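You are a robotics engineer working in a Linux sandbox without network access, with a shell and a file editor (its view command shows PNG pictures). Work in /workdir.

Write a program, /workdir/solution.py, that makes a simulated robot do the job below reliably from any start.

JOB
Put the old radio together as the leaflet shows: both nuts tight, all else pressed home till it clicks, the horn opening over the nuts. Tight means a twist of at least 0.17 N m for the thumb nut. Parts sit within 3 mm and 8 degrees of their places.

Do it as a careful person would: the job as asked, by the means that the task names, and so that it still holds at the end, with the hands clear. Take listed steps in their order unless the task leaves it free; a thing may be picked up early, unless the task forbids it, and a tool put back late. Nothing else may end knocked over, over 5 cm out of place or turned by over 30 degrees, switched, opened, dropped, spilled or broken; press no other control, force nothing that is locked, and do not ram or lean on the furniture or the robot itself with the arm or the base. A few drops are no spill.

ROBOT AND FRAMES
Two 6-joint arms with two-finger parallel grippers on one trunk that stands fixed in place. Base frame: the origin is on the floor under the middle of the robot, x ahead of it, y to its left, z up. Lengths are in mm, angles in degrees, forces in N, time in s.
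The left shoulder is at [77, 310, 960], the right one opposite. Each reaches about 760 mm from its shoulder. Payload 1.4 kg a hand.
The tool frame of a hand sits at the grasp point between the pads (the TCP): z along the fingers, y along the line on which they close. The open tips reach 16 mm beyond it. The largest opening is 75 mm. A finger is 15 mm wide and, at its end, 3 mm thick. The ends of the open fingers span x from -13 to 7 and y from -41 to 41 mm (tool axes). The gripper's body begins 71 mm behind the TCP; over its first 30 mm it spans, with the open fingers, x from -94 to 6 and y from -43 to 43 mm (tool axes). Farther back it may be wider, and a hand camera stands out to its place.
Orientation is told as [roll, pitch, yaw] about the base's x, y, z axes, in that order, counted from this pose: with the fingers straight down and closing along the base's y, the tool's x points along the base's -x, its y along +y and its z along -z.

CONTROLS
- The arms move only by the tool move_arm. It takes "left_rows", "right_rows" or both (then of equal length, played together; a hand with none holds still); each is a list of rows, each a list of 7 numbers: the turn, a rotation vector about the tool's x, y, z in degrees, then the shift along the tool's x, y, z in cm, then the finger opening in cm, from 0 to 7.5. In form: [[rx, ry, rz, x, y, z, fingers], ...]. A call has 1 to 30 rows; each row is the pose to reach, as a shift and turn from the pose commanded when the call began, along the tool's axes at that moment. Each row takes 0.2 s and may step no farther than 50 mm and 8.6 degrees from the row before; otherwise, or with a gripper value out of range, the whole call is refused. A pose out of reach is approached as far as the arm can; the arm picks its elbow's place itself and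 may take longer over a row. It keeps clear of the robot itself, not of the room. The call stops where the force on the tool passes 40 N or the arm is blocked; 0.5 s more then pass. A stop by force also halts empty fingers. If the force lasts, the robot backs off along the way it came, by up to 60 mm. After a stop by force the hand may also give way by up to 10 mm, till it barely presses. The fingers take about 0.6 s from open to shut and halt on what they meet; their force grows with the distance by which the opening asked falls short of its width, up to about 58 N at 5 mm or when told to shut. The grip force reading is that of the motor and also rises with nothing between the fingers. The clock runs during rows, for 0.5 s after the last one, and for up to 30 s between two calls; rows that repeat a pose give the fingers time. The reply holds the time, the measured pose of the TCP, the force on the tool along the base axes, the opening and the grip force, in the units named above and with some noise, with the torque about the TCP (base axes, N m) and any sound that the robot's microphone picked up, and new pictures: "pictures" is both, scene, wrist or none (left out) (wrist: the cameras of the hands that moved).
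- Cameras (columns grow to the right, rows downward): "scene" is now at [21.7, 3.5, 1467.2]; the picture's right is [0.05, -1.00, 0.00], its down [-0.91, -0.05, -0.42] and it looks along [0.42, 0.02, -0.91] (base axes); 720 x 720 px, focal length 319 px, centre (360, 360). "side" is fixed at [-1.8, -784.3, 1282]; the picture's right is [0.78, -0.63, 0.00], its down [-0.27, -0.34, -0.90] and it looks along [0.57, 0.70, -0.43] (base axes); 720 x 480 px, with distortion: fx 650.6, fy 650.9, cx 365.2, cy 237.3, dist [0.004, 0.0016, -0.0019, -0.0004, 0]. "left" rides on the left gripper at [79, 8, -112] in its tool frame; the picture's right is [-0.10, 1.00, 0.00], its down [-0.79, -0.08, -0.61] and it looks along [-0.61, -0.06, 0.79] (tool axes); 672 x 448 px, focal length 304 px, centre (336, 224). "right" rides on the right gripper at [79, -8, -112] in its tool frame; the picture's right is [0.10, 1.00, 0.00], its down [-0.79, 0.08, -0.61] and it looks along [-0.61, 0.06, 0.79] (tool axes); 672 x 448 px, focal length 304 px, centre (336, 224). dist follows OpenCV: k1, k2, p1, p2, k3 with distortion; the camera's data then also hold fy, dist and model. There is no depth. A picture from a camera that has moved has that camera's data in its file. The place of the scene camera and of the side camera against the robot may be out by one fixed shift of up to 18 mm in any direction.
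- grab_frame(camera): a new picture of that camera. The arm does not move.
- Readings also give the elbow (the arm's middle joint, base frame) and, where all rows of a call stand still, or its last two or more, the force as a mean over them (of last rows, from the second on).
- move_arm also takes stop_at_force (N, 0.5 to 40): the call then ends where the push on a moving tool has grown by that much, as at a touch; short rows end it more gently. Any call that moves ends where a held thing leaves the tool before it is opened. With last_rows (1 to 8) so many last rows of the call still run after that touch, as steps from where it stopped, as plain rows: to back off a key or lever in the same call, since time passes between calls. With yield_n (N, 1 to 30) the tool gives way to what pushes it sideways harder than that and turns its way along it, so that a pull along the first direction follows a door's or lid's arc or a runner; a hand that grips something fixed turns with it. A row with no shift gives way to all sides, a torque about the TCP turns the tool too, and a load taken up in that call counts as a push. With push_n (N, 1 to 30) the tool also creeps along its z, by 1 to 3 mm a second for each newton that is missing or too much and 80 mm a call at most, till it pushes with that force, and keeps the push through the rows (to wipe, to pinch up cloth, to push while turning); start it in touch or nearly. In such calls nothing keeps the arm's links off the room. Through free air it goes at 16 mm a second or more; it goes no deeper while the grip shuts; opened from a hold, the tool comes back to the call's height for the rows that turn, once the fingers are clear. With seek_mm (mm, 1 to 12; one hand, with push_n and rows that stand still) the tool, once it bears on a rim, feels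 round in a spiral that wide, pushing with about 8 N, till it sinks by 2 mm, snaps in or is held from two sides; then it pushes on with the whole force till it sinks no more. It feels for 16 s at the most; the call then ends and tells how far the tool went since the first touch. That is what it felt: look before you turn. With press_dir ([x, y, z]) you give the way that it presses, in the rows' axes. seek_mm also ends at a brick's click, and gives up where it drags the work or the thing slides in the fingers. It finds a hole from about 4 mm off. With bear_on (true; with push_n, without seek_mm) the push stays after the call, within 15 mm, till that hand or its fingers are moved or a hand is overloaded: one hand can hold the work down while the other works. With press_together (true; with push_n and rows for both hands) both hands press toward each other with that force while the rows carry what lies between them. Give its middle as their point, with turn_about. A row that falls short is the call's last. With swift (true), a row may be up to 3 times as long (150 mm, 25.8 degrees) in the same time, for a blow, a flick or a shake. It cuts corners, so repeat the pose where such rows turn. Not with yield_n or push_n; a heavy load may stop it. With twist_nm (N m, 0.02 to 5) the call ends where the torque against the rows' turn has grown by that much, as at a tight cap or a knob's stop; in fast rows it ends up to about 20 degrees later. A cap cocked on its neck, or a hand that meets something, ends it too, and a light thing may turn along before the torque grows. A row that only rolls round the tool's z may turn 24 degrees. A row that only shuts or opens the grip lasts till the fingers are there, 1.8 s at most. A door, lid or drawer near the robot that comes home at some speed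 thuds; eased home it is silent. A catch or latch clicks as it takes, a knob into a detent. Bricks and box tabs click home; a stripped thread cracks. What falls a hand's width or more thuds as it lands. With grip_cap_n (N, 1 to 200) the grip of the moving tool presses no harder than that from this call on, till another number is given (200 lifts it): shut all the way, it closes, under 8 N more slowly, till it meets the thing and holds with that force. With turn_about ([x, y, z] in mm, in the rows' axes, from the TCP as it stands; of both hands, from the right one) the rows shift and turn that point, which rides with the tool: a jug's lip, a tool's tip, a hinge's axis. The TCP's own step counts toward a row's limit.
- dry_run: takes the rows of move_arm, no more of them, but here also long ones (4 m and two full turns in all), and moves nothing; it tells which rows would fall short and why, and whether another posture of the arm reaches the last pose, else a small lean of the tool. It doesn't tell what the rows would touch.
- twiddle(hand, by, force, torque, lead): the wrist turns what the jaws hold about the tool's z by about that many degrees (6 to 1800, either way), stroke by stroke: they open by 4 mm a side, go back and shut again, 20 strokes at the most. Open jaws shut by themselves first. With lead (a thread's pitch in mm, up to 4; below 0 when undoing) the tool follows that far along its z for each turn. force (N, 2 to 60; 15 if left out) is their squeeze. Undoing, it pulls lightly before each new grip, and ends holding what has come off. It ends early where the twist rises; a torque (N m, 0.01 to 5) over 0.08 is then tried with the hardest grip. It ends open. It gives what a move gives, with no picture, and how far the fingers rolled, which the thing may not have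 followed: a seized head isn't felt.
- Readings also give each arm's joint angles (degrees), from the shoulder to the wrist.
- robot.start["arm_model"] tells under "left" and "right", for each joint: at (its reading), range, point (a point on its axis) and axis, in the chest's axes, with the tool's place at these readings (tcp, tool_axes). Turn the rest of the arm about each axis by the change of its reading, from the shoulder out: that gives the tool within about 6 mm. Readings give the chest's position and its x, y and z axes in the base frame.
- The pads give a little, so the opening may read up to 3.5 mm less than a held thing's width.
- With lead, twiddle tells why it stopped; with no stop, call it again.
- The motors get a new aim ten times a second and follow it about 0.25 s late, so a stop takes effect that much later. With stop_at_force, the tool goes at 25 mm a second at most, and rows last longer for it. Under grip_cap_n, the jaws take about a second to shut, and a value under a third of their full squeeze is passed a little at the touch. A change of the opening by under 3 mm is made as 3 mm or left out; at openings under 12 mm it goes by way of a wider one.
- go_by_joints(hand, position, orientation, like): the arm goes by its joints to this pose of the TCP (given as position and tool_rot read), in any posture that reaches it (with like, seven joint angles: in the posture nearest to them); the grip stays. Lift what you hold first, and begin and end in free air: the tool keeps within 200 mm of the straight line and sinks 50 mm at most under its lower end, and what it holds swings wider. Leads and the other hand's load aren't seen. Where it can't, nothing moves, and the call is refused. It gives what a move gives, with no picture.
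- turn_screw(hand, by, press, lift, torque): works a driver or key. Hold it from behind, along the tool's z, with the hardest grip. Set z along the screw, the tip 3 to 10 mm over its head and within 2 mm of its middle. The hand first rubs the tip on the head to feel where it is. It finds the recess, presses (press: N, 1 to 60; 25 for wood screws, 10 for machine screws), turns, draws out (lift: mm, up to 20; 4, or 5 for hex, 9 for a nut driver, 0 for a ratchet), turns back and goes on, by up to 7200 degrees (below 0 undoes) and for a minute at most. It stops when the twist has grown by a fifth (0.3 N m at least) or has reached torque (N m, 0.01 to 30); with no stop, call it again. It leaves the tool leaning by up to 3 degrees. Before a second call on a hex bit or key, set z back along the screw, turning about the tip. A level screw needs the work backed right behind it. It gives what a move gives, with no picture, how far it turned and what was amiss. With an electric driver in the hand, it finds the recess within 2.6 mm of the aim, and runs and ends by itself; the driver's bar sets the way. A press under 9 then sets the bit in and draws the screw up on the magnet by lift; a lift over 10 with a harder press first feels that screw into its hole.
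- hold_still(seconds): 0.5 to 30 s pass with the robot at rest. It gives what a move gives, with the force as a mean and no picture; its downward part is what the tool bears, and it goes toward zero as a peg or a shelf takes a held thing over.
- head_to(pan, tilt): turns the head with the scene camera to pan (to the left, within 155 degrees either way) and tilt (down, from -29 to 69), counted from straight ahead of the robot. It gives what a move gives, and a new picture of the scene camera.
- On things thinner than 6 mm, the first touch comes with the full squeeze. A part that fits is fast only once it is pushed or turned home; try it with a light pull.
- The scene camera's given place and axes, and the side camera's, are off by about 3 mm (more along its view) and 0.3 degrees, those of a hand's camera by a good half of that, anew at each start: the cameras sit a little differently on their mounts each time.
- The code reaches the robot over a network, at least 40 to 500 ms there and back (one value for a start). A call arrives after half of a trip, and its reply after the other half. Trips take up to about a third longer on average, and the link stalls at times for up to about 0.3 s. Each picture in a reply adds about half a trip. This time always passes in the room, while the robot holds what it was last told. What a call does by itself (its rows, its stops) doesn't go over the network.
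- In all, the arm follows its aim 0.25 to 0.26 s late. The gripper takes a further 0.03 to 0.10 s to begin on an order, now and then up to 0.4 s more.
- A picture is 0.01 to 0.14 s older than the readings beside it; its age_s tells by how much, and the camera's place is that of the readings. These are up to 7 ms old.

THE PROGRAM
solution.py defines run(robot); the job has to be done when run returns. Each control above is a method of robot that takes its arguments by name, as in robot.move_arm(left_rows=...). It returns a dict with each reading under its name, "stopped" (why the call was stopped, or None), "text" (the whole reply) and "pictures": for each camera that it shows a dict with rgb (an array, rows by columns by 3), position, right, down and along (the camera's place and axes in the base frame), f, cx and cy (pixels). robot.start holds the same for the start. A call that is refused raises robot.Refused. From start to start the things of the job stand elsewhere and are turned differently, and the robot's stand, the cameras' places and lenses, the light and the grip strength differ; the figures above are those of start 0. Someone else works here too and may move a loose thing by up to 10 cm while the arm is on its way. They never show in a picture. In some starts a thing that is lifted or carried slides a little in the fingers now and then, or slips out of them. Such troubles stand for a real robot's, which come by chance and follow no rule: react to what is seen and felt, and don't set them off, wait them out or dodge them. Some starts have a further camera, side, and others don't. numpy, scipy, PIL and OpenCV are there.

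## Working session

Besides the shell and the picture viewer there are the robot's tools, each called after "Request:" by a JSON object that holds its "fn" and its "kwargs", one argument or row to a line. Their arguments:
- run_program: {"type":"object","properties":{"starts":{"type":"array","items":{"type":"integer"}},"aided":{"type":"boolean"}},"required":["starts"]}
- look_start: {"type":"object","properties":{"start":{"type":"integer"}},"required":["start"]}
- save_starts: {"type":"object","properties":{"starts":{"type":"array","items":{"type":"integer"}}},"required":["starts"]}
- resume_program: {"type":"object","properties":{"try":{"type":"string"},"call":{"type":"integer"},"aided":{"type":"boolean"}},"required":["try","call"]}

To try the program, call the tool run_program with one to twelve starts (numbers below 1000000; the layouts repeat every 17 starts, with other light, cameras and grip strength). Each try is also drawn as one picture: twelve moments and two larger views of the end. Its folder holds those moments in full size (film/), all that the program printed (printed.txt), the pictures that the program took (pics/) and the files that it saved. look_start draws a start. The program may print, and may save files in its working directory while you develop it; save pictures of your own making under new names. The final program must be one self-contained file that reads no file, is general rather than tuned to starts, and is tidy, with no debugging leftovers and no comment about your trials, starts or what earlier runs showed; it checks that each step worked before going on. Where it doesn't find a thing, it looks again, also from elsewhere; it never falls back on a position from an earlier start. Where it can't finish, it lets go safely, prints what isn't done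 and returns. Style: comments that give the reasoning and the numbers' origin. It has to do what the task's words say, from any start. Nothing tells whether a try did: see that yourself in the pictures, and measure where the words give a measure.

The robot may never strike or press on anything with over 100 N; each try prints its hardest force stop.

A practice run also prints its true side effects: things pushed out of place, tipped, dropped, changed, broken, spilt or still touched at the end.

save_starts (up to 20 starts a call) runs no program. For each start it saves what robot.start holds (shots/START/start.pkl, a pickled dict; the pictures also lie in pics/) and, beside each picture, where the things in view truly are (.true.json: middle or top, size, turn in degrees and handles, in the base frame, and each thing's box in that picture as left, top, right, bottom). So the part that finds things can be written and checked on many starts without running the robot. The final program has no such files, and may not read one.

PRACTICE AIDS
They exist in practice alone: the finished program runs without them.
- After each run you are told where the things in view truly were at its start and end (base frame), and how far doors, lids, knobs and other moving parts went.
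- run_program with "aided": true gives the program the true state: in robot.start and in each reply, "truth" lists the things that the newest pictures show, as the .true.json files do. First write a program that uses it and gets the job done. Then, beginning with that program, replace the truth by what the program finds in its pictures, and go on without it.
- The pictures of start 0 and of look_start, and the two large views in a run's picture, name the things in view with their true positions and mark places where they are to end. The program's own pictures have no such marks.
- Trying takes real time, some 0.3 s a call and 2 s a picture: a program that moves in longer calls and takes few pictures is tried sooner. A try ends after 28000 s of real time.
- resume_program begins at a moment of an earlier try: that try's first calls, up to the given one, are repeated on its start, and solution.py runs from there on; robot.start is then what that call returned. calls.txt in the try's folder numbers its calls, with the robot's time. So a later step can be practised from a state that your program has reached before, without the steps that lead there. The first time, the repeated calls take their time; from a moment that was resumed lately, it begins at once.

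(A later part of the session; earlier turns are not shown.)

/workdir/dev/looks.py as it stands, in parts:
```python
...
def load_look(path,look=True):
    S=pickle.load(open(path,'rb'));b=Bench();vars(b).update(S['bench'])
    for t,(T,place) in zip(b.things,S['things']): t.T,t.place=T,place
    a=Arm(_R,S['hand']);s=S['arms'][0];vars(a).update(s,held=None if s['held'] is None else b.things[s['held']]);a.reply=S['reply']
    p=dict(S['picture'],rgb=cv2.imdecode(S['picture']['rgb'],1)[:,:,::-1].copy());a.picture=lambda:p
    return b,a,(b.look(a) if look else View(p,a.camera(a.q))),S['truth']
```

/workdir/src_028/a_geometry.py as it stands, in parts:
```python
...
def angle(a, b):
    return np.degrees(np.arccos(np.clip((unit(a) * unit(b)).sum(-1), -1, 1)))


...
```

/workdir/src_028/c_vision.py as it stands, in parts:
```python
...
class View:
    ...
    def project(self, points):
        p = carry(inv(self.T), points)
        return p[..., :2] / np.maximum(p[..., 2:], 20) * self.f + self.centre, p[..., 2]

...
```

```bash
cd /workdir; ls runs/028_start79/o | grep -E '^0(142|144|152|154|167|149)' ; cat dev/mont.py; cat dev/looks.py; cat src/c_vision.py
```

```text
0142_loose.jpg
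0144_loose.jpg
0149_loose.jpg
0152_loose.jpg
0154_loose.jpg
0167_loose.jpg
import sys,cv2,numpy as np
# usage: mont.py out cols scale rot180 crop(x0,y0,x1,y1|-) files...
out,cols,sc,rot,crop=sys.argv[1],int(sys.argv[2]),float(sys.argv[3]),int(sys.argv[4]),sys.argv[5]
ims=[]
for f in sys.argv[6:]:
    im=cv2.imread(f)
    if crop!='-':
        x0,y0,x1,y1=map(int,crop.split(','));im=im[y0:y1,x0:x1]
    if rot: im=im[::-1,::-1]
    im=cv2.resize(im,None,fx=sc,fy=sc,interpolation=cv2.INTER_CUBIC if sc>1 else cv2.INTER_AREA)
    cv2.putText(im,f.split('/')[-1][:-4],(3,12),0,0.45,(0,255,255),1)
    ims.append(im)
H=max(i.shape[0] for i in ims);W=max(i.shape[1] for i in ims)
ims=[cv2.copyMakeBorder(i,0,H-i.shape[0],0,W-i.shape[1],0) for i in ims]
while len(ims)%cols: ims.append(ims[0]*0)
cv2.imwrite(out,np.vstack([np.hstack(ims[i:i+cols]) for i in range(0,len(ims),cols)]))
"""saved hand looks -> bench, arm, view"""
exec(open('/workdir/dev/lib.py').read())
class _R: start={h+k:v for h in('left','right') for k,v in(('_tool_rot',[0,0,0]),('_position',[300,0,1000]))}
def load_look(path,look=True):
    S=pickle.load(open(path,'rb'));b=Bench();vars(b).update(S['bench'])
    for t,(T,place) in zip(b.things,S['things']): t.T,t.place=T,place
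    a=Arm(_R,S['hand']);s=S['arms'][0];vars(a).update(s,held=None if s['held'] is None else b.things[s['held']]);a.reply=S['reply']
    p=dict(S['picture'],rgb=cv2.imdecode(S['picture']['rgb'],1)[:,:,::-1].copy());a.picture=lambda:p
    return b,a,(b.look(a) if look else View(p,a.camera(a.q))),S['truth']


# ---------------------------------------------------------------------------------------------
# Seeing. A shape is first matched by its colours, then fitted by its edges.
# ---------------------------------------------------------------------------------------------

# log(red / green), log(green / blue) and log(brightness), each less the table's, so that a
# camera's cast and the light drop out. Mean and spread of the pixels of each material.
PALETTE = [
    (WOOD, 0.8, (0.00, 0.00, -0.02), (0.02, 0.03, 0.10)),
    (WOOD, 0.2, (0.02, 0.01, -0.40), (0.03, 0.04, 0.22)),
    (BRASS, 0.5, (0.01, 0.30, -0.28), (0.05, 0.14, 0.22)),
    (BRASS, 0.2, (0.16, 0.62, -0.78), (0.07, 0.17, 0.18)),
    (BRASS, 0.3, (-0.07, 0.18, 0.08), (0.05, 0.14, 0.20)),
    (BLACK, 0.5, (0.00, 0.00, -1.15), (0.08, 0.15, 0.38)),
    (BLACK, 0.5, (-0.14, -0.25, -0.90), (0.05, 0.08, 0.32)),
    (CHROME, 0.6, (-0.17, -0.27, -0.36), (0.04, 0.06, 0.38)),
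    (CHROME, 0.4, (-0.04, -0.07, -0.55), (0.05, 0.08, 0.24)),
    (RED, 1.0, (0.55, -0.19, -0.40), (0.16, 0.08, 0.25)),
    (GREEN, 1.0, (-0.54, -0.01, -0.55), (0.13, 0.07, 0.30)),
    (BLUE, 1.0, (-0.41, -0.65, -0.45), (0.10, 0.11, 0.30)),
    (BROWN, 0.5, (0.10, -0.08, -0.58), (0.05, 0.07, 0.18)),
    (BROWN, 0.5, (0.13, 0.16, -1.00), (0.07, 0.12, 0.30)),
    (CREAM, 0.65, (-0.13, -0.14, 0.13), (0.04, 0.05, 0.20)),
    (CREAM, 0.35, (-0.05, -0.03, -0.40), (0.03, 0.04, 0.20)),
    (WHITE, 1.0, (-0.20, -0.31, 0.30), (0.03, 0.05, 0.14)),
    (PANEL, 1.0, (-0.15, -0.29, -0.82), (0.04, 0.06, 0.34)),
    (PINE, 1.0, (-0.02, -0.01, 0.09), (0.02, 0.03, 0.06)),
]
# Glossy things partly take on the look of what they mirror: material, look, share.
GLOSS = [(BROWN, CHROME, 0.12), (BROWN, CREAM, 0.12), (BLACK, CHROME, 0.15), (RED, BROWN, 0.15),
         (CHROME, WHITE, 0.1)]


class View:
    """A picture, the pose of its camera (x right, y down, z ahead) and which pixels count."""

    def __init__(self, picture, T=None):
        if T is None:
            axes = np.array([picture[k] for k in ("right", "down", "along")]).T
            T = rigid(pose(axes, picture["position"]))
        self.T, self.f = T, picture["f"]
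        self.centre = np.array([picture["cx"], picture["cy"]]) - 0.5
        self.rgb = cv2.GaussianBlur(picture["rgb"].astype(np.float32), (0, 0), 0.6)
        self.free = np.pad(np.ones(np.array(self.rgb.shape[:2]) - 2, np.uint8), 1)
        self.wood = self.tone = self.evidence = None
        # How sharply the picture changes along x and along y, and the product of both, against
        # the sharpest change nearby. A change of hue counts double, as shading hardly alters it.
        grey = self.rgb.mean(2, keepdims=True)
        hues = np.dstack([grey, 1.15 * (self.rgb - grey)])
        along_y, along_x = np.gradient(hues, axis=(0, 1)) / (cv2.blur(grey, (7, 7))[..., None] + 20)
        ridges = np.stack([(along_x ** 2).sum(2), (along_y ** 2).sum(2), (along_x * along_y).sum(2)])
        self.ridges = ridges / (cv2.dilate(ridges[0] + ridges[1], np.ones((5, 5))) + 0.035 ** 2)

    @property
    def eye(self):
        return self.T[:3, 3]

    def project(self, points):
        p = carry(inv(self.T), points)
        return p[..., :2] / np.maximum(p[..., 2:], 20) * self.f + self.centre, p[..., 2]

    def ray(self, pixels):
        flat = (np.asarray(pixels) - self.centre) / self.f
        return unit(np.concatenate([flat, np.ones(flat.shape[:-1] + (1,))], -1) @ self.T[:3, :3].T)

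    def on_level(self, pixels, z):
        ray = self.ray(pixels)
        return self.eye + ray * (z - self.eye[2]) / np.minimum(ray[..., 2:], -1e-3)

    def at(self, image, pixels):
        """The image's values at these pixels, zero outside of it."""
        u, v = np.round(pixels).astype(int).T
        inside = (u >= 0) & (v >= 0) & (u < image.shape[1]) & (v < image.shape[0])
        return (image[v * inside, u * inside].T * inside).T

    def hide_hull(self, points, margin):
        pixels, depth = self.project(points)
        if depth.max() > 20:
            hull = cv2.convexHull(np.round(np.clip(pixels, -5000, 5000)).astype(np.int32))
            cv2.fillConvexPoly(self.free, hull, 0)
            cv2.polylines(self.free, [hull], True, 0, 2 * margin + 1)

    def hide_balls(self, centres, radii):
        for pixel, depth, radius in zip(*self.project(centres), radii):
            if depth > 20:
                cv2.circle(self.free, tuple(map(int, pixel)), int(radius * self.f / depth) + 2, 0, -1)

    def covered(self, shape, points, margin, before=np.inf):
        """The pixels that a thing's points cover, up to the depth `before`, with a margin in mm."""
        pixels, depth = self.project(points)
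        some = (depth > 20) & (depth < before) & (self.at(self.free + 1, pixels) > 0)
        covered = np.zeros_like(self.free)
        if some.any():
            covered[tuple(np.round(pixels[some]).astype(int).T[::-1])] = 1
            scale = self.f / max(np.median(depth[some]), 60)
            size = 2 * int(round((margin + 0.5 * shape.fine) * scale)) + 1
            covered = cv2.dilate(covered, np.ones((size, size)))
        return covered > 0

    def hide(self, shape, points, margin, before=np.inf):
        self.free[self.covered(shape, points, margin, before)] = 0

    def hide_sunk(self, shape, T, level, margin):
        """Hides what of a thing lies below a level, as in its socket."""
        facing = ((carry(inv(T), self.eye) - shape.points) * shape.normals).sum(1) > 0
        points = carry(T, shape.points[facing])
        self.hide(shape, points[points[:, 2] < level], margin)

    def read_colours(self, table_points, wood=None, usual=True):
        """Weighs for each pixel and material how much better it fits than the picture's mix.

        Only the `usual` pixels are asked for that mix and for the table's colour. That colour is
        read at `table_points`; where too few of them show, `wood` stands for it.
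        """
        r, g, b = np.log(self.rgb + 8).transpose(2, 0, 1)
        tone = np.dstack([r - g, g - b, np.log(self.rgb.mean(2) + 8)])
        (pixels, depth), usual = self.project(table_points), self.free * usual > 0
        seen = self.at(tone, pixels[(depth > 20) & self.at(usual, pixels)])
        if len(seen) >= 60 or wood is None:
            # Shadows and most things are darker than the table.
            wood = np.median(seen[seen[:, 2] >= np.percentile(seen[:, 2], 35)], 0)
        self.wood, self.tone = wood, tone - wood
        fits = np.zeros((PINE + 1,) + self.free.shape, np.float32)
        for colour, share, mean, spread in PALETTE:
            off = (((self.tone - np.float32(mean)) / np.float32(spread)) ** 2).sum(2)
            # Student's t with five degrees of freedom forgives glints and mixed pixels.
            fits[colour] += (1 + off / 5) ** -4 * float(share / np.prod(spread))
        for colour, look, share in GLOSS:
            fits[colour] += share * fits[look]
        fits += 0.05
        some = fits[:, ::4, ::4][:, usual[::4, ::4]]
        mix = np.maximum((some / some.sum(0)).sum(1) / (some.shape[1] + 1), 0.04)
        self.evidence = np.log(0.15 + 0.85 * fits / np.tensordot(mix / mix.sum(), fits, 1))

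    def cover(self, shape, T, step):
        """The pixels, `step` apart, that the shape covers, the material at each and its point."""
        rays = unit(shape.points - carry(inv(T), self.eye))
        facing = (rays * shape.normals).sum(1)
        front, points = np.flatnonzero(facing < 0), carry(T, shape.points)
        pixels, depth = self.project(points[front])
        order = np.argsort(depth)
        cells = np.round(pixels[order] / step).astype(int)
        first = np.unique(cells @ [1, 100000], return_index=True)[1]
        # Where chrome mirrors what lies below it, its colour tells nothing.
        mirrored = (rays - 2 * facing[:, None] * shape.normals) @ T[2, :3]
        first = first[((shape.colours != CHROME) | (mirrored > -0.04))[front[order[first]]]]
        return cells[first] * step, shape.colours[front[order[first]]], points[front[order[first]]]

    def match(self, shape, poses, reach, grain=None):
        """The best of the poses, each also slid in the picture by up to `reach` mm.

        Gives the pose, the slide in pixels, the sum of the evidence and the agreeing share.
        """
        middle = carry(poses[0], shape.middle)
        scale = self.f / max(self.project(middle)[1], 60)
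        step = int(max(1, round(scale * (grain or shape.radius / 20))))
        n = int(np.ceil(reach * scale / step))
        covers = [self.cover(shape, T, step) for T in poses]
        pixels = np.vstack([c[0] for c in covers])
        size = np.array(self.free.shape[::-1])
        low = np.clip(pixels.min(0), -n * step, size) - n * step
        high = np.clip(pixels.max(0), 0, size + n * step) + n * step
        u, v = [np.arange(a, max(b, a + 2 * n * step) + 1, step) for a, b in zip(low, high)]
        inside = np.outer((v >= 0) & (v < size[1]), (u >= 0) & (u < size[0]))
        rows, columns = np.ix_(np.clip(v, 0, size[1] - 1), np.clip(u, 0, size[0] - 1))
        evidence = self.evidence[:, rows, columns] * (self.free[rows, columns] * inside)
        windows = sliding_window_view(evidence, (2 * n + 1, 2 * n + 1), (1, 2))
        # Of equally good slides the shortest is wanted.
        slides = np.stack(np.meshgrid(*[np.arange(-n, n + 1)] * 2), -1)
        toll = 0.02 * np.linalg.norm(slides, axis=2)
        best = (poses[0], np.zeros(2), -np.inf, 0.0)
        for T, (pixels, colours, _) in zip(poses, covers):
            cells = (pixels - low) // step - n
            some = ((cells >= 0) & (cells < windows.shape[2:0:-1])).all(1)
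            each = windows[colours[some], cells[some, 1], cells[some, 0]]
            sums = each.sum(0) - toll
            k = np.unravel_index(sums.argmax(), sums.shape)
            if sums[k] * step ** 2 > best[2]:
                each = each[:, k[0], k[1]]
                share = (each > 0).sum() / max((each != 0).sum(), 0.4 * len(pixels))
                best = (T, slides[k] * step, sums[k] * step ** 2, share)
        return best

    def slid(self, shape, T, slide, how):
        """The pose moved by `slide` pixels: on its "level", "across" the view, or "swung"."""
        middle = carry(T, shape.middle)
        pixel = self.project(middle)[0]
        if how == "level":
            return shift(self.on_level(pixel + slide, middle[2]) - self.on_level(pixel, middle[2])) @ T
        swung = swing(self.ray(pixel), self.ray(pixel + slide), self.eye)
        return swung @ T if how == "swung" else shift(carry(swung, middle) - middle) @ T

    def weigh(self, shape, T, moves):
        """How well colours and edges bear out the shape after each of these small moves from T."""
        scale = self.f / max(self.project(carry(T, shape.middle))[1], 60)
        step = max(1, scale * shape.radius / 16, 1.5 * scale * shape.fine)
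        _, colours, inside = self.cover(shape, T, step)
        outline, normals = shape.edges(carry(inv(T), self.eye))
        nx, ny = unit((normals @ T[:3, :3].T @ self.T[:3, :3])[:, :2]).T

        def spots(points):
            p = (inv(self.T) @ moves)[:, :3] @ np.r_[points.T, np.ones((1, len(points)))]
            u, v = (p[:, :2] / np.maximum(p[:, 2:], 20) * self.f).transpose(1, 0, 2)
            u, v = [np.clip(a + c + 0.5, 0, size - 1).astype(int)
                    for a, c, size in zip((u, v), self.centre, self.free.shape[::-1])]
            return v, u, self.free[v, u]

        v, u, free = spots(inside)
        colour = (self.evidence[colours, v, u] * free).sum(1) * (step / scale) ** 2
        v, u, free = spots(carry(T, outline))
        xx, yy, xy = self.ridges[:, v, u]
        across = xx * nx ** 2 + yy * ny ** 2 + 2 * xy * nx * ny
        edge = (np.maximum(3 * across - 2 * (xx + yy), 0) * free).sum(1) * 2 * shape.fine
        # 25 square mm of colour or 3 mm of edge count as one piece of evidence.
        return colour / 25 + edge / 3

    def hunt(self, shape, T, frame, spread, others=()):
        """The pose near T that this view and any others bear out best, and its score; `spread`
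        as in fit().

        Moves are drawn at random, each lot round the best tenth of the last.
        """
        random, spread = np.random.default_rng(0), np.array(spread, float)
        sixes, now = random.normal(0, 1.3, (900, 6)), pose()
        for lot in range(7):
            moves = frame @ shift(sixes[:, 3:] * spread[3:]) @ turn(sixes[:, :3] * spread[:3]) @ inv(frame)
            scores = sum(view.weigh(shape, now @ T, moves @ inv(now)) for view in (self, *others))
            scores -= 0.5 * (sixes ** 2).sum(1)
            order = np.argsort(-scores)
            best, now = sixes[order[:30]], moves[order[0]]
            mixes = random.normal(0, 1.25 / np.sqrt(30), (270, 30))
            sixes = np.vstack([best, best[:8].mean(0) + mixes @ (best - best.mean(0))])
        return now @ T, scores.max()

    def fit(self, shape, T, frame, spread, widths, known=0):
        """Moves the pose till the shape's edges lie on the picture's.

        spread: how unsure the pose is about (degrees) and along (mm) the axes of `frame`.
        known:  the weight matrix of another picture that the pose has been fitted to already.
        widths: how far off, in pixels, an edge is sought in each round.
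        Gives the pose, the share of the visible edge that was found, and the weight matrix that
        the picture lends to these six moves.
        """
        total, prior = np.zeros(6), np.diag(1 / np.array(spread, float) ** 2) + known
        for width in widths:
            points, normals = shape.edges(carry(inv(T), self.eye))
            points, normals = carry(T, points), normals @ T[:3, :3].T
            pixels, depth = self.project(points)
            seen = (depth > 40) & (self.at(self.free, pixels) > 0)
            if seen.sum() < 12:
                return T, 0.0, np.zeros((6, 6))
            points, normals, pixels, depth = points[seen], normals[seen], pixels[seen], depth[seen]
            across = (normals @ self.T[:3, :3])[:, :2]
            steps = np.arange(-3 * width - 0.5, 3 * width + 0.6, 0.5)
            # Nearer than the fingertips, the shape's own errors outgrow a pixel.
            coarse = np.maximum(140 / depth, 1)
            probes = pixels[:, None] + steps[:, None] * (unit(across) * coarse[:, None])[:, None]
            rgb = cv2.remap(self.rgb, probes.astype(np.float32), None, cv2.INTER_LINEAR,
                            borderMode=cv2.BORDER_REPLICATE)
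            change = rgb[:, 2:] - rgb[:, :-2]
            grey = change.mean(2, keepdims=True)
            # A change of hue counts double, as shading and glints hardly alter it.
            sharp = grey[..., 0] ** 2 + 4 * ((change - grey) ** 2).mean(2)
            sharp /= (rgb.mean((1, 2))[:, None] + 20) ** 2
            pull = (sharp / (sharp.max(1, keepdims=True) + 0.03 ** 2)) ** 2
            pull *= np.exp(-0.5 * (steps[1:-1] / width) ** 2)
            off, found = (pull @ steps[1:-1]) / (pull.sum(1) + 1e-9), pull.max(1)
            slopes = normals * (self.f / depth / np.linalg.norm(across, axis=1))[:, None]
            slopes = slopes @ frame[:3, :3]
            slopes = np.c_[np.radians(np.cross(carry(inv(frame), points), slopes)), slopes]
            # Errors along an edge go together, so all points count as 40 at most, each good to
            # 0.3 px in the picture and to 0.2 mm in the shape.
            weights = found * min(1, 40 / (found.sum() + 1e-9)) / (0.3 ** 2 + (0.2 * self.f / depth) ** 2)
            weight = slopes.T @ (slopes * weights[:, None])
            move = np.linalg.solve(weight + prior, slopes.T @ (weights * off * coarse) - prior @ total)
            total += move
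            T = rigid(frame @ shift(move[3:]) @ turn(move[:3]) @ inv(frame) @ T)
        # A few points of edge fit anywhere.
        return T, np.sum((found > 0.4) & (np.abs(off) < 0.7)) / max(len(off), 30), weight
```

```bash
cd /workdir; cat > /tmp/c1.py <<'E'
exec(open('/workdir/dev/looks.py').read())
import glob
ims=[]
for c,pt in ((467,(433.6,-74.2,752)),(469,(433.6,-74.2,752)),(480,(438,-39,752)),(482,(438,-39,752))):
    b,a,v,tr=load_look(f'runs/028_start79/looks/{c}.pkl')
    px,d=v.project(np.array(pt,float)); s=v.f/d*24
    x,y=px
    im=v.rgb[int(max(y-s,0)):int(y+s),int(max(x-s,0)):int(x+s)][::-1,::-1]
    ims.append(cv2.resize(np.clip(im,0,255).astype(np.uint8),(400,400),interpolation=cv2.INTER_CUBIC)[:,:,::-1])
    print(c,d,angle(v.eye-np.array(pt),Z))
cv2.imwrite('/tmp/a.png',np.hstack(ims))
E
python /tmp/c1.py; cat dev/lib.py | head -40
```

```text
import sys,glob,pickle,time,os
sys.path.insert(0,'/workdir/dev')
def TRACE(*a): pass
for _f in sorted(glob.glob('/workdir/src/[a-y]_*.py')): exec(compile(open(_f).read(),_f,'exec'))
np.set_printoptions(precision=2,suppress=True,linewidth=170)
def loadlog(d):
    L=pickle.load(open(d+'/log.pkl','rb'))
    for e in L:
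        for c,p in e['pics'].items(): p['path']=d+'/'+p['file']
    return L
def withrgb(p): return dict(p,rgb=cv2.imread(p['path'])[:,:,::-1].copy())
def tile(ims,cols,out='/workdir/v/a.png'):
    H=max(i.shape[0] for i in ims);W=max(i.shape[1] for i in ims)
    ims=[cv2.copyMakeBorder(np.ascontiguousarray(i),0,H-i.shape[0],0,W-i.shape[1],0) for i in ims]
    while len(ims)%cols: ims.append(ims[0]*0)
    cv2.imwrite(out,np.vstack([np.hstack(ims[i:i+cols]) for i in range(0,len(ims),cols)])[:,:,::-1])
def overlay(view,items,pad=12,size=(400,300),flip=False,rgb=None):
    im=np.clip(view.rgb,0,255).astype(np.uint8) if rgb is None else rgb
    im=im.copy();im[view.free==0]=im[view.free==0]*.75+(0,0,30)
    U=[view.project(carry(T,s.edges(carry(inv(T),view.eye))[0]))[0] for s,T in items];uv=np.vstack(U)
    lo=np.clip(uv.min(0)-pad,0,np.array(im.shape[1::-1])-20).astype(int);hi=np.maximum(uv.max(0)+pad,lo+20).astype(int);im=im[lo[1]:hi[1],lo[0]:hi[0]]
    k=min(size[0]/im.shape[1],size[1]/im.shape[0]);im=cv2.resize(im,None,fx=k,fy=k,interpolation=cv2.INTER_CUBIC)
    for a in np.round((uv-lo+.5)*k-.5).astype(int):
        if 0<=a[0]<im.shape[1] and 0<=a[1]<im.shape[0]: im[a[1]:a[1]+1+(k>3),a[0]:a[0]+1+(k>3)]=(0,255,255)
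    return im[::-1,::-1] if flip else im
def scenes():
    for d in sorted(glob.glob('/workdir/runs/00[467]_*')):
        L=loadlog(d)
        if len(L)>3: yield d,withrgb(L[3]['pics']['scene']),L[0]['truth']
KINDS=PARTS+[HOLDER]
def truth_poses(truth):
    """cabinet pose and the part poses (in the order of KINDS) from a full truth list"""
    c=truth[0];cab=shift(np.array(c['centre'])+[0,0,25])@turn(Z,c['yaw']+90);out=[]
    assert len(truth)==14
    for k,t in zip(KINDS,truth[1:]):
        n=t['name'];y=t['yaw'];tilt=t['tilt']
        R={'brass link':turn(Z,y),'radio valve':turn(Z,y+90)@turn(X,-tilt),'tuning coil':turn(Z,y)@turn(Y,tilt),'speaker horn':turn(Z,y-90)@turn(Y,tilt),'coil holder':turn(Z,y+90)}.get(n,pose())
        out.append(shift(t['centre'])@R@shift(-k.shape.middle))
    return cab,outTraceback (most recent call last):
  File "/tmp/c1.py", line 5, in <module>
    b,a,v,tr=load_look(f'runs/028_start79/looks/{c}.pkl')
             ~~~~~~~~~^^^^^^^^^^^^^^^^^^^^^^^^^^^^^^^^^^^
  File "<string>", line 5, in load_look
FileNotFoundError: [Errno 2] No such file or directory: 'runs/028_start79/looks/467.pkl'
```

View /tmp/a.png

```text
The path /tmp/a.png does not exist. Please provide a valid path.
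```

```bash
cd /workdir; ls runs/028_start79/looks | sort -n | awk -F. '$1>455 && $1<495' | tr '\n' ' '; grep -n "looks" src/z_debug.py
```

```text
0456.pkl 0467.pkl 0469.pkl 0474.pkl 0480.pkl 0482.pkl 0486.pkl 0488.pkl 0490.pkl 0492.pkl 54:        os.makedirs("looks", exist_ok=True)
58:                    open("looks/%04d.pkl" % spy.n, "wb"))
```

```bash
cd /workdir; sed -i "s#looks/{c}.pkl#looks/{c:04d}.pkl#" /tmp/c1.py; python /tmp/c1.py
```

```text
467 214.77543617758113 21.51105282909785
469 186.73841030916796 43.28318751302465
480 210.6953515315134 43.55260388739487
482 186.67297856414027 42.54291745563905
```

View /tmp/a.png

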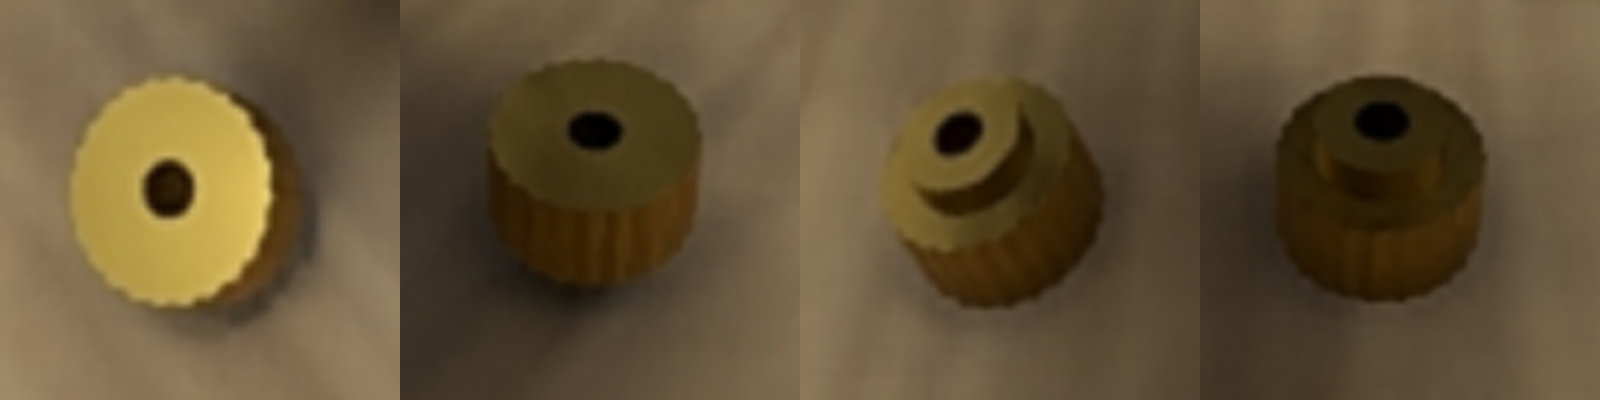

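```bash
cd /workdir; sed -n 1,280p src/a_geometry.py | grep -n "def lathe" ; sed -n '/^class Shape/,$p' src/a_geometry.py
```

```text
138:    def lathe(self, profile, T=pose()):
class Shape:
    """A union of lathed solids, blocks and pipes.

    skin:    surface points with their colours.
    hoops:   circles on curved faces (centre, axis, radius, radial and axial part of the
             normal), from which the outline for any viewpoint follows.
    creases: points on edges (point, tangent, the normals on either side, and whether it shows
             from everywhere; a gentle bend shows only as part of the outline).
    """

    def __init__(self, fine=1.0):
        self.fine = fine
        self.skin, self.hoops, self.creases, self.solids = [], [], [], []

    def _circle(self, T, r, z, step):
        a = np.linspace(0, 2 * np.pi, max(8, int(2 * np.pi * r / step)), endpoint=False)
        out = np.c_[np.cos(a), np.sin(a), 0 * a] @ T[:3, :3].T
        return T[:3, 3] + z * T[:3, 2] + r * out, out

    def _paint(self, points, colour):
        self.skin.append(np.c_[points, np.full(len(points), colour)])

    def _crease(self, T, r, z, one=(0, 1), other=(0, 1), sharp=True):
        points, out = self._circle(T, r, z, 2 * self.fine)
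        normals = [n[0] * out + n[1] * T[:3, 2] for n in (one, other)]
        self.creases.append(np.column_stack([points, np.cross(T[:3, 2], out), *normals,
                                             np.full(len(points), sharp)]))

    def ring(self, centre, inner, outer, colour):
        """A ring painted on a level face."""
        for skin in self.skin:
            r = np.linalg.norm(skin[:, :3] - centre, axis=1)
            skin[(inner <= r) & (r <= outer), 3] = colour
        for r in (inner, outer):
            if r:
                self._crease(shift(centre), r, 0)
        return self

    def lathe(self, profile, T=pose()):
        """profile: (radius, height, colour of the face that begins there), anticlockwise."""
        corners = np.array([p[:2] for p in profile], float)
        sides = np.roll(corners, -1, 0) - corners
        normals = unit(np.c_[sides[:, 1], -sides[:, 0]])
        for i, (corner, side, normal) in enumerate(zip(corners, sides, normals)):
            if corner[0] == 0 and side[0] == 0:
                continue
            n = int(np.ceil(np.linalg.norm(side) / self.fine))
            for k, (r, z) in enumerate(corner + (np.arange(n)[:, None] + 0.5) / n * side):
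                self._paint(self._circle(T, r, z, self.fine)[0], profile[i][2])
                if normal[0] > 0.05 and k % 2 == 0:
                    self.hoops.append([np.r_[T[:3, 3] + z * T[:3, 2], T[:3, 2], r, normal]])
            before, colour = normals[i - 1], profile[i][2]
            bend = before[0] * normal[1] - before[1] * normal[0]
            # In chrome the mirror image jumps even at a gentle bend.
            sharp = bend > 0.8 or colour != profile[i - 1][2] or colour == CHROME
            if corner[0] > 0 and (sharp or bend > 0):
                self._crease(T, *corner, before, normal, sharp)

        def distance(points):
            p = carry(inv(T), points)
            p = np.c_[np.hypot(p[:, 0], p[:, 1]), p[:, 2]]
            near, inside = np.full(len(p), np.inf), np.zeros(len(p), bool)
            for corner, side in zip(corners, sides):
                if corner[0] == 0 and side[0] == 0:
                    continue
                d = p - corner
                along = np.clip(d @ side / (side @ side), 0, 1)
                near = np.minimum(near, np.hypot(*(d - along[:, None] * side).T))
                if side[1]:
                    share = d[:, 1] / side[1]
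                    level = (d[:, 1] >= 0) != (d[:, 1] >= side[1])
                    inside ^= level & (d[:, 0] < share * side[0])
            return np.where(inside, -near, near)

        self.solids.append(distance)
        return self

    def block(self, low, high, colour, rounded=0.0, edged=True):
        low, high = np.array(low, float), np.array(high, float)
        for k, side in itertools.product(range(3), (low, high)):
            self._paint(grid(*[[side[i]] if i == k else spaced(low[i], high[i], self.fine)
                               for i in range(3)]), colour)
        low, high = low + rounded, high - rounded
        for k, a, b in itertools.product(range(3), (-1, 1), (-1, 1)):
            tangent, one, other = np.roll(np.eye(3), -k, 0) * [[1], [a], [b]]
            half = (high - low) / 2
            points = (low + high) / 2 + (one + other) * half
            points = points + spaced(-half[k], half[k], 2 * self.fine)[:, None] * tangent
            store, rest = ((self.hoops, np.r_[tangent, rounded, 1, 0]) if rounded
                           else (self.creases, np.r_[tangent, one, other, 1]))
            if edged:
                store.append(np.c_[points, np.tile(rest, (len(points), 1))])

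        def distance(points):
            d = np.maximum(low - points, points - high)
            return np.linalg.norm(np.maximum(d, 0), axis=1) + np.minimum(d.max(1), 0) - rounded

        self.solids.append(distance)
        return self

    def pipe(self, knots, colour):
        """knots: (x, y, z, radius) along its middle line."""
        knots, balls = np.array(knots, float), []
        for a, b in zip(knots, knots[1:]):
            length, axis = np.linalg.norm(b[:3] - a[:3]), unit(b[:3] - a[:3])
            for k, along in enumerate(spaced(0, length, self.fine)):
                ball = a + (b - a) * along / length
                self._paint(self._circle(shift(ball[:3]) @ swing(Z, axis), ball[3], 0,
                                         self.fine)[0], colour)
                if k % 2 == 0:
                    balls.append(ball)
                    self.hoops.append([np.r_[ball[:3], axis, ball[3], 1, (a[3] - b[3]) / length]])

        def distance(points):
            near = np.full(len(points), np.inf)
            for ball in balls:
                near = np.minimum(near, np.linalg.norm(points - ball[:3], axis=1) - ball[3])
            return near

        self.solids.append(distance)
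        return self

    def done(self):
        skin = np.vstack(self.skin)
        skin = skin[self.distance(skin[:, :3]) > -0.3]
        self.points, self.colours = skin[:, :3], skin[:, 3].astype(int)
        self.normals = unit(np.stack([self.distance(self.points + d) - self.distance(self.points - d)
                                      for d in 0.2 * np.eye(3)], 1))
        self.hoops = np.vstack(self.hoops or [np.zeros((0, 9))])
        self.creases = np.vstack(self.creases or [np.zeros((0, 13))])
        self.low, self.high = self.points.min(0), self.points.max(0)
        self.middle = (self.low + self.high) / 2
        self.radius = np.linalg.norm(self.points - self.middle, axis=1).max()
        cells = np.floor(self.points / (6 * self.fine))
        self.sparse = self.points[np.unique(cells, axis=0, return_index=True)[1]]
        self.table = None
        return self

    def distance(self, points):
        return np.min([solid(points) for solid in self.solids], 0)

    def quick_distance(self, points):
        """The same from a table that reaches 24 mm round the shape; farther out a lower bound."""
        step, origin = 1.5 * self.fine, self.low - 24
        if self.table is None:
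            axes = [np.arange(a, b + 24 + step, step) for a, b in zip(origin, self.high)]
            cells = np.stack(np.meshgrid(*axes, indexing="ij"), -1)
            self.table = self.distance(cells.reshape(-1, 3)).reshape(cells.shape[:3])
        index = (points - origin) / step
        inside = np.clip(index, 0, np.array(self.table.shape) - 1)
        near = ndimage.map_coordinates(self.table, inside.T, order=1)
        beyond = np.linalg.norm(index - inside, axis=1) * step
        return np.where(beyond > 0, np.hypot(near, beyond), near)

    def sunk(self, other, T):
        """The share of another shape, at the pose T in this one's frame, that lies within it."""
        return np.mean(self.quick_distance(carry(T, other.sparse)) < 0)

    def edges(self, eye):
        """The edge points seen from `eye`, each with the normal of its plane through the eye."""
        centre, axis, (r, radial, axial) = self.hoops[:, :3], self.hoops[:, 3:6], self.hoops[:, 6:].T
        up = ((eye - centre) * axis).sum(1)
        level = eye - centre - up[:, None] * axis
        cos = (r - axial * up / radial) / (np.linalg.norm(level, axis=1) + 1e-9)
        some, sin = np.abs(cos) < 1, np.sqrt(np.clip(1 - cos ** 2, 0, 1))
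        points, normals = [], []
        for side in (-1, 1):
            out = cos[:, None] * unit(level) + side * sin[:, None] * np.cross(axis, unit(level))
            points.append((centre + r[:, None] * out)[some])
            normals.append((radial[:, None] * out + axial[:, None] * axis)[some])
        point, tangent, one, other = np.split(self.creases[:, :12], 4, 1)
        ray = unit(eye - point)
        faces = ((ray * one).sum(1) > 0.03).astype(int) + ((ray * other).sum(1) > 0.03)
        shown = (faces == 1) | (faces == 2) & (self.creases[:, 12] > 0)
        points.append(point[shown])
        normals.append(np.cross(tangent, ray)[shown])
        points, normals = np.vstack(points), np.vstack(normals)
        depths = np.r_[0, 1.5 + np.linspace(0, 1, 12 * round(self.fine) ** 2) ** 2 * 1.6 * self.radius]
        rays = points[:, None] + depths[:, None] * unit(eye - points)[:, None]
        seen = self.quick_distance(rays.reshape(-1, 3)).reshape(len(points), -1).min(1) > -0.45
        return points[seen], normals[seen]
```

```bash
cd /workdir; cat src/f_plan.py
```

```text
# ---------------------------------------------------------------------------------------------
# Planning: which hand takes a part how, whether it has to be laid down on the way, and by which
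# route the arm goes. Costs are in no unit; laying a part down and taking it again counts 5.
# ---------------------------------------------------------------------------------------------

# The fingers open this much wider than the part, come from this far back along their own line,
# and a part is lifted or lowered straight by this much.
ROOM, STAND_OFF, LIFT = 14, 55, 35
# To let go of a part that sits in its place, less will do.
RELEASE = 6
# The parts click at 11 to 25 N. The horn does so only within 2 degrees of upright, which at its
# top is 5 mm, a sixth of TIPPY.
PUSH, TIPPY = 21, 30

# One carry of a thing: by which arm and grip, from which pose to which, and whether that is its seat.
Move = namedtuple("Move", "thing arm grip start end final")


def keep_sound_grips(kind):
    """Drops the grips in which, or on the way to which, the hand meets the part elsewhere."""
    def room(gaps, off):
        centres = carry(kind.grips @ shift(off), hand_at(gaps))
        near = kind.shape.quick_distance(centres.reshape(-1, 3)).reshape(centres.shape[:2])
        return (near - HAND_BALLS[:, 3]).min(1)

    sound = room(kind.widths + 1, 0 * X) > -0.6
    if kind in (GREEN_COIL, BLUE_COIL):
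        # A coil's ring stands out beyond its base, so a hand that is a little off would catch it.
        sound &= np.minimum(room(kind.widths + 5, 3 * X), room(kind.widths + 5, -3 * X)) > -0.6
    for back in range(0, STAND_OFF, 9):
        sound &= room(kind.widths + ROOM, -back * Z) > 2.5
    kind.grips, kind.widths, kind.costs = kind.grips[sound], kind.widths[sound], kind.costs[sound]


for _kind in set(PARTS):
    keep_sound_grips(_kind)


def squared(kind, T):
    """The same pose of a round part, spun so that its y axis is level if it lies."""
    if not kind.round or abs(T[2, 2]) > 0.9:
        return T
    return T @ turn(Z, np.degrees(np.arctan2(T[2, 1], T[2, 0])))


def tipping(arm, T, tools):
    """How far the hand's command strays sideways for a push on the horn, weighed by its height.

    The wrist's stiffness is known to a sixth, and that much of this goes into tipping the horn.
    """
    wound = arm.wound(arm.joints(tools), PUSH * unit(T[:3, 3] - tools[..., :3, 3]))
    return np.linalg.norm((arm.tool(wound) - tools)[..., :2, 3], axis=-1) * (tools - T)[..., 2, 3] / 150


def reach_cost(arm, tools, back=STAND_OFF):
    """How hard it is for the arm to be at these poses, above them and back from them."""
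    q = np.array([arm.joints(T) for T in (tools, shift(LIFT * Z) @ tools, tools @ shift(-back * Z))])
    slack = arm.slack(q).min(0)
    # How many mm the arm could still stretch: near its full length a degree is worth very little.
    spare = 2 * UPPER_ARM * (1 - np.cos(np.radians(q[..., 2].min(0) - STRETCHED) / 2))
    costs = 2.5 * np.exp(-np.maximum(slack, 0) / 6) + 3 * np.exp(-spare / 10)
    return np.where(slack > 0, costs, np.inf)


def room_cost(bench, arm, thing, tools, widths, room, back, table_grace):
    """How near the hand comes to other things at these poses and on its way there and back."""
    stages = [(tools @ shift(-way * Z), widths + room, way / 8) for way in back * np.r_[0, 0.2, 0.5, 1]]
    stages += [(shift(way * Z) @ tools, widths, way / 8) for way in (0, LIFT / 2, LIFT)]
    near = np.min([bench.clearance(*arm.balls(arm.joints(T), gap), thing, table_grace) - spare
                   for T, gap, spare in stages], 0)
    return np.where(near > 1, 8 / np.maximum(near, 1), np.inf)


def table_grips(kind, T, level):
    """The spins and grips by which a part that lies like T can be taken, with their costs."""
    spins, grips = grid(range(len(kind.spins)), range(len(kind.grips))).astype(int).T
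    tools = T @ kind.spins[spins] @ kind.grips[grips]
    some = tools[:, 2, 2] < 0.2
    spins, grips, tools = spins[some], grips[some], tools[some]
    heights = carry(tools, hand_at(kind.widths[grips] + ROOM))[..., 2] - HAND_BALLS[:, 3] - level
    height, camera = heights.min(1), carry(tools, (79, 0, -112))[:, 2] - level
    # Pads that close aslant shove the part, and a camera near the table sees depths badly.
    costs = (np.minimum((tools[:, 2, 1] / 0.2) ** 2, 2.5) + np.maximum(90 - camera, 0) / 40
             + 4 / np.maximum(height, 1) + kind.costs[grips])
    return spins[height > 0], grips[height > 0], costs[height > 0]


class Stop:
    """A pose at which a part is taken or left, and for each hand and grip the best way to."""

    def __init__(self, T, grip_count):
        self.T, self.checked = T, False
        self.costs, self.spins = np.full((2, grip_count), np.inf), np.zeros((2, grip_count), int)

    def note(self, hand, spins, grips, costs):
        self.costs[hand] = np.inf
        order = np.argsort(-costs)
        self.costs[hand, grips[order]], self.spins[hand, grips[order]] = costs[order], spins[order]


class Planner:
    def __init__(self, bench, arms):
        self.bench, self.arms, self.random = bench, arms, np.random.default_rng(0)

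    def weigh(self, arm, thing, T, spins, grips, costs, room=ROOM, back=STAND_OFF):
        tools = T @ thing.kind.spins[spins] @ thing.kind.grips[grips]
        costs = costs + reach_cost(arm, tools, back)
        some = np.isfinite(costs)
        if some.any():
            costs[some] += room_cost(self.bench, arm, thing, tools[some],
                                     thing.kind.widths[grips[some]], room, back, 30 * (room == ROOM))
        return costs

    def on_table(self, thing, T):
        kind = thing.kind
        stop = Stop(squared(kind, T), len(kind.grips))
        # If it seems to lie in the table, it is the table's height that is out.
        level = min(self.bench.level(carry(T, kind.shape.middle)), carry(T, kind.shape.points)[:, 2].min())
        spins, grips, costs = table_grips(kind, stop.T, level)
        for hand, arm in enumerate(self.arms):
            stop.note(hand, spins, grips, self.weigh(arm, thing, stop.T, spins, grips, costs))
        stop.checked = True
        return stop

    def at_seat(self, thing, T, seated=False):
        kind = thing.kind
        room, back = (ROOM, STAND_OFF) if seated or kind is HORN else (RELEASE, 30)
        stop = Stop(T, len(kind.grips))
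        spins, grips = grid(range(len(kind.spins)), range(len(kind.grips))).astype(int).T
        # The camera has to see the panel from above.
        camera = T @ kind.spins[spins] @ kind.grips[grips] @ self.arms[0].mount
        height = camera[:, 2, 3] - self.bench.cabinet[2, 3]
        base = kind.costs[grips] + np.where(height > 15, np.maximum(70 - height, 0) / 30, np.inf)
        if kind is not HORN:
            # The picture ends 36 degrees from its middle, and the socket should lie well in it.
            _, down, along = carry(inv(camera), T[:3, 3]).T
            base += np.maximum(np.degrees(np.arctan2(np.abs(down), along)) - 26, 0) / 3
            # Nor should the parts that are in place already hide it.
            marks = np.c_[T[:2, 3] + grid((-9, 9), (-9, 9)), [self.bench.cabinet[2, 3] + 17] * 4]
            some = np.isfinite(base)
            base[some] += 6 * self.bench.hidden(marks, camera[some, :3, 3] + 10 * Z, thing).mean(1)
        if kind in (RED_VALVE, SILVER_VALVE, GOLD_VALVE):
            # From above a valve's bulb hides its base, and all the more if it is held by its tip.
            steep = np.maximum(30 - angle(camera[:, :3, 3] - T[:3, 3], Z), 0)
            base += steep / 8 + (4 + steep / 2) * (kind.grips[grips, 2, 3] > 65)
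        for hand, arm in enumerate(self.arms):
            if kind is NUT:
                costs = self.weigh(arm, thing, T, spins, grips, base, RELEASE, 0)
                costs = stroke_costs(costs.reshape(len(kind.spins), -1)).ravel()
                # A hand that leans far sweeps low over the panel as it turns, and feels badly.
                costs += np.maximum(angle(kind.grips[grips, :3, 2], -Z) - 22, 0) / 3
            else:
                costs = self.weigh(arm, thing, T, spins, grips, base, room, back)
                # The joints need room to wind up for the push, and the less of that the better.
                some = np.isfinite(costs)
                tools = T @ kind.spins[spins[some]] @ kind.grips[grips[some]]
                q, thrust, gently = arm.joints(tools), -Z, np.full(len(tools), kind is LINK)
                if kind is HORN:
                    # A grip that would tip it can still set it in, for another to press it home.
                    thrust, tips = unit(T[:3, 3] - tools[:, :3, 3]), tipping(arm, T, tools)
                    gently = (tips > TIPPY) & (not seated)
                    costs[some] += np.where(gently, 7, tips / 6)
                wound = arm.wound(q, np.where(gently, 6, PUSH)[:, None] * thrust)
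                # At 20 degrees a wrist joint counts as blocked.
                most = np.abs(wound - q).max(1)
                costs[some] += most / 20 + np.maximum(most - 15, 0) / 2 + np.maximum(-arm.slack(wound), 0)
            stop.note(hand, spins, grips, costs)
        return stop

    def spare_places(self, thing, rests, away_from=None):
        """Stops on the free table, weighed by reach alone as yet."""
        bench, kind, stops = self.bench, thing.kind, []
        spots = grid(range(250, int(bench.wall), 40), range(-560, 561, 40), [bench.table])
        spots = spots[bench.inland(spots) > 45]
        if away_from:
            spots = spots[np.linalg.norm(spots - away_from.middle, axis=1) > 110 + kind.shape.radius]
        for rest in rests:
            poses = (shift(spots)[:, None] @ kind.lying((0, 0, 0), 20, [rest])).reshape(-1, 4, 4)
            poses = poses @ inv(rest) @ squared(kind, rest)
            outline = kind.shape.sparse[::len(kind.shape.sparse) // 40 + 1]
            room = bench.clearance(carry(poses, outline), 0, thing, table_grace=99)
            poses, room = poses[room > 16], room[room > 16]
            spins, grips, base = table_grips(kind, squared(kind, rest), 0)
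            least = np.full(len(kind.grips), np.inf)
            np.minimum.at(least, grips, base)
            spins, grips, base = [a[base < least[grips] + 0.3] for a in (spins, grips, base)]
            tools = poses[:, None] @ (kind.spins[spins] @ kind.grips[grips])
            new = [Stop(T, len(kind.grips)) for T in poses]
            # What slips from the fingers near the table's rim goes over it; what stands tall tips.
            risk = (30 / room + np.maximum(130 - bench.inland(poses[:, :3, 3]), 0) / 40
                    + max(carry(rest, kind.shape.middle)[2] - 60, 0) / 8)
            for hand, arm in enumerate(self.arms):
                costs = base + reach_cost(arm, tools) + risk[:, None]
                for stop, row in zip(new, costs):
                    stop.note(hand, spins, grips, row)
            stops += new
        return stops

    def best_move(self, thing, costs, first, last, final):
        """The move from one stop to another by the hand and grip that cost least; or None."""
        if costs.min() == np.inf:
            return None
        hand, grip = np.unravel_index(costs.argmin(), costs.shape)
        start, end = [stop.T @ thing.kind.spins[stop.spins[hand, grip]] for stop in (first, last)]
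        TRACE("plan", thing, hand, grip, costs.min(), first.costs[hand, grip], last.costs[hand, grip], final)
        return Move(thing, self.arms[hand], grip, start, end, final)

    def resting_place(self, arm):
        """Poses of part and tool to lay the held part down as it sits in the fingers; or None."""
        thing = copy.copy(arm.held)
        thing.kind = kind = copy.copy(thing.kind)
        kind.grips, kind.widths, kind.costs = inv(arm.grip)[None], np.array([arm.opening]), np.zeros(1)
        hand, at = self.arms.index(arm), arm.part[:3, 3]

        def cost(stop):
            return stop.costs[hand, 0] + np.linalg.norm(stop.T[:3, 3] - at) / 150

        stops = sorted(self.spare_places(thing, kind.rests[:kind.usual if thing.lost is None else None]), key=cost)
        stop = min([self.on_table(thing, stop.T) for stop in stops[:30]], key=cost, default=None)
        if stop is None or cost(stop) == np.inf:
            return None
        end = stop.T @ kind.spins[stop.spins[hand, 0]]
        return end, end @ kind.grips[0]

    def next_move(self, thing, shunned, away_from=None):
        """The first move of the cheapest way to the thing's seat, or None.

        shunned:   an extra cost for each hand and grip, for those that went wrong before.
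        away_from: another thing; this one is then only to be moved out of that one's way.
        """
        kind, seat = thing.kind, self.bench.cabinet @ SEATS[self.bench.things.index(thing)]
        first, last = self.on_table(thing, thing.T), self.at_seat(thing, seat)
        take, fit = first.costs + shunned, last.costs + shunned
        best, target = take + fit + (np.inf if away_from else 0), last
        stops, tipped = [], []
        if 9 < best.min() and take.min() < np.inf:
            # What has fallen over may have to lie on its side once more before it is right again.
            tilt = angle(thing.T[:3, 2], Z) * (kind.rests[0][2, 2] > 0.99)
            fallen = thing.lost is not None or tilt > 25
            stops = self.spare_places(thing, kind.rests[:None if fallen else kind.usual], away_from)
            # Near the table a hand turns a low part by some 80 degrees at the most. So it may be
            # set down askew, as nearly upright as can be, to topple on from there.
            tipped = self.spare_places(thing, [kind.posed(turn(X, left)) for left in tilt - np.arange(40, 91, 10)
                                               if left > 0], away_from)
        if stops or tipped:
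            hopes = np.r_[[np.nan] * len(stops), [15 + angle(stop.T[:3, 2], Z) / 3 for stop in tipped]]
            stops, firm = stops + tipped, np.isnan(hopes)
            costs = np.array([stop.costs for stop in stops])
            for _ in range(200):
                # What it costs from each spare place on, directly or by way of one more.
                direct = np.where(firm, (costs + fit).min((1, 2)), hopes)
                onward = 5 + (costs + direct[:, None, None]).min(0)
                rest = np.where(firm, np.minimum(direct, (costs + onward).min((1, 2))), hopes)
                total = take + 5 + costs + rest[:, None, None]
                k = total.min((1, 2)).argmin()
                if total[k].min() >= best.min():
                    break
                used = [k]
                if rest[k] < direct[k]:
                    hand, grip = np.unravel_index((costs[k] + onward).argmin(), onward.shape)
                    used.append((costs[:, hand, grip] + direct).argmin())
                if all(stops[i].checked for i in used):
                    best, target = total[k], stops[k]
                    break
                for i in used:
                    if not stops[i].checked:
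                        stops[i] = self.on_table(thing, stops[i].T)
                        costs[i] = np.maximum(costs[i], stops[i].costs)
        return self.best_move(thing, best, first, target, target is last)

    def seated_move(self, thing, shunned):
        """The best grip on a part that is in its place but has yet to be turned or pressed home."""
        stop = self.at_seat(thing, self.bench.cabinet @ thing.place, True)
        return self.best_move(thing, stop.costs + 2 * shunned, stop, stop, True)

    def hindrances(self, thing):
        """The neighbours without which the thing would be much easier to take, the worst first."""
        def cost_without(others):
            poses = [(other.T, other.known) for other in others]
            for other in others:
                other.T = other.known = None
            cost = self.on_table(thing, thing.T).costs.min()
            for other, (T, known) in zip(others, poses):
                other.T, other.known = T, known
            return cost

        others = [other for other in self.bench.neighbours(thing, 90) if other.kind is not HOLDER]
        now, costs = cost_without([]), {other: cost_without([other]) for other in others}
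        helpful = sorted([other for other in others if costs[other] < now - 5], key=costs.get)
        # It may take more than one to free it.
        return helpful or (others if now == np.inf and cost_without(others) < now else [])

    def other(self, arm):
        return self.arms[arm is self.arms[0]]

    def apart(self, arm, centres, radii):
        """The least room that each set of balls has from the other arm and its load."""
        other = self.other(arm)
        if other.away:
            return np.full(centres.shape[:-2], np.inf)
        balls, sizes = other.balls(other.q, other.opening)
        room = cdist(centres.reshape(-1, 3), balls[sizes > 8]) - sizes[sizes > 8]
        room = room.min(1)
        if other.held:
            load = other.held.kind.shape.quick_distance(carry(inv(other.part), centres.reshape(-1, 3)))
            room = np.minimum(room, load)
        return (room.reshape(centres.shape[:-1]) - radii).min(-1)

    def route(self, arm, goal, spare=0):
        """Joint angles on a clear way to `goal`: the straight one, bent as little as needs be."""
        share = (1 - np.cos(np.linspace(0, np.pi, 36))) / 2
        way = arm.q + share[:, None] * (goal - arm.q)
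        waves = np.sin(np.pi * np.outer(share, (1, 2, 3))) / (1, 2, 4)

        def placed(q):
            centres, radii = arm.balls(q, arm.gap, arm.held is not None)
            return centres, np.minimum(self.bench.clearance(centres, radii + spare, arm.held),
                                       self.apart(arm, centres, radii + 10))

        def shortfall(q):
            """By how many mm of room, and degrees of the joints' ranges, these poses fall short."""
            centres, room = placed(q)
            # Near its ends the way need not be freer than they are.
            wanted = np.min([there + 0.12 * np.linalg.norm(centres - end, axis=-1).max(-1)
                             for end, there in zip(*ends)], 0)
            tight = min(arm.slack(arm.q), arm.slack(goal), 2) - arm.slack(q)
            return np.maximum(np.minimum(wanted, 24) - 2 - room, 0) + np.maximum(tight, 0)

        def lowered(way):
            """The same way, but only as high as it must be; None if that is not clear."""
            tools = arm.tool(way)
            trials, (first, last) = np.repeat(tools[None], 30, 0), tools[[0, -1], 2, 3]
            trials[..., 2, 3] = min(first, last) + 10 * np.arange(30)[:, None]
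            needs = trials[shortfall(arm.joints(trials)).argmin(0), 0, 2, 3]
            # The arm cuts corners by up to 15 mm, so it rises that much sooner and sinks later.
            needs = (needs * (cdist(tools[:, :2, 3], tools[:, :2, 3]) < 15)).max(1)
            tools[:, 2, 3] = arch(share, np.r_[first, needs[1:-1], last])
            way = arm.paced(arm.joints(tools), 0.2)
            return way if shortfall(way).max() < 3 else None

        ends = placed(way[[0, -1]])
        # What slips from the fingers should not fall far.
        if arm.held and (low := lowered(way)) is not None:
            return low
        bend, worst = np.zeros((3, 6)), shortfall(way).max()
        for attempt in range(25):
            if worst == 0:
                break
            bends = bend + self.random.normal(0, 1, (16, 3, 6)) * (4, 5, 5, 6, 6, 8)
            if attempt == 0:
                # Drawing back the shoulder and raising the forearm lifts the hand.
                bends[:] = 0
                bends[:, 0, 1:4] = grid((0, -6, -14, -26), (0, -6, -14, -26)) @ [[1, 0, 0.5], [0, 1, -0.5]]
            short = shortfall(way + waves @ bends).max(1)
            k = np.argmin(short + 0.01 * np.abs(bends).sum((1, 2)))
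            if short[k] < worst:
                bend, worst = bends[k], short[k]
        if worst > 6:
            raise Setback("no clear way for the arm")
        low = lowered(way + waves @ bend) if arm.held else None
        return way + waves @ bend if low is None else low


def arch(places, heights):
    """The heights of a string drawn tight over these ones."""
    a, b, at = np.ix_(*[range(len(places))] * 3)
    shares = (places[at] - places[a]) / np.maximum(places[b] - places[a], 1e-9)
    return np.where((a <= at) & (at <= b), heights[a] + shares * (heights[b] - heights[a]), 0).max((0, 1))


def stroke_costs(costs):
    """For a nut the costs by spin and grip go by how far the hand can then turn it clockwise."""
    free, run = np.isfinite(costs), np.zeros(costs.shape)
    worst, going = np.where(free, costs, 0), free
    for steps in range(1, 13):
        going = going & np.roll(free, steps, 0)
        run, worst = run + going, np.where(going, np.maximum(worst, np.roll(costs, steps, 0)), worst)
    # Spins are 15 degrees apart, the nut's flats 45.
    return np.where(run >= 3, 0.3 * worst + 6 / np.maximum(run // 3, 1), np.inf)
```

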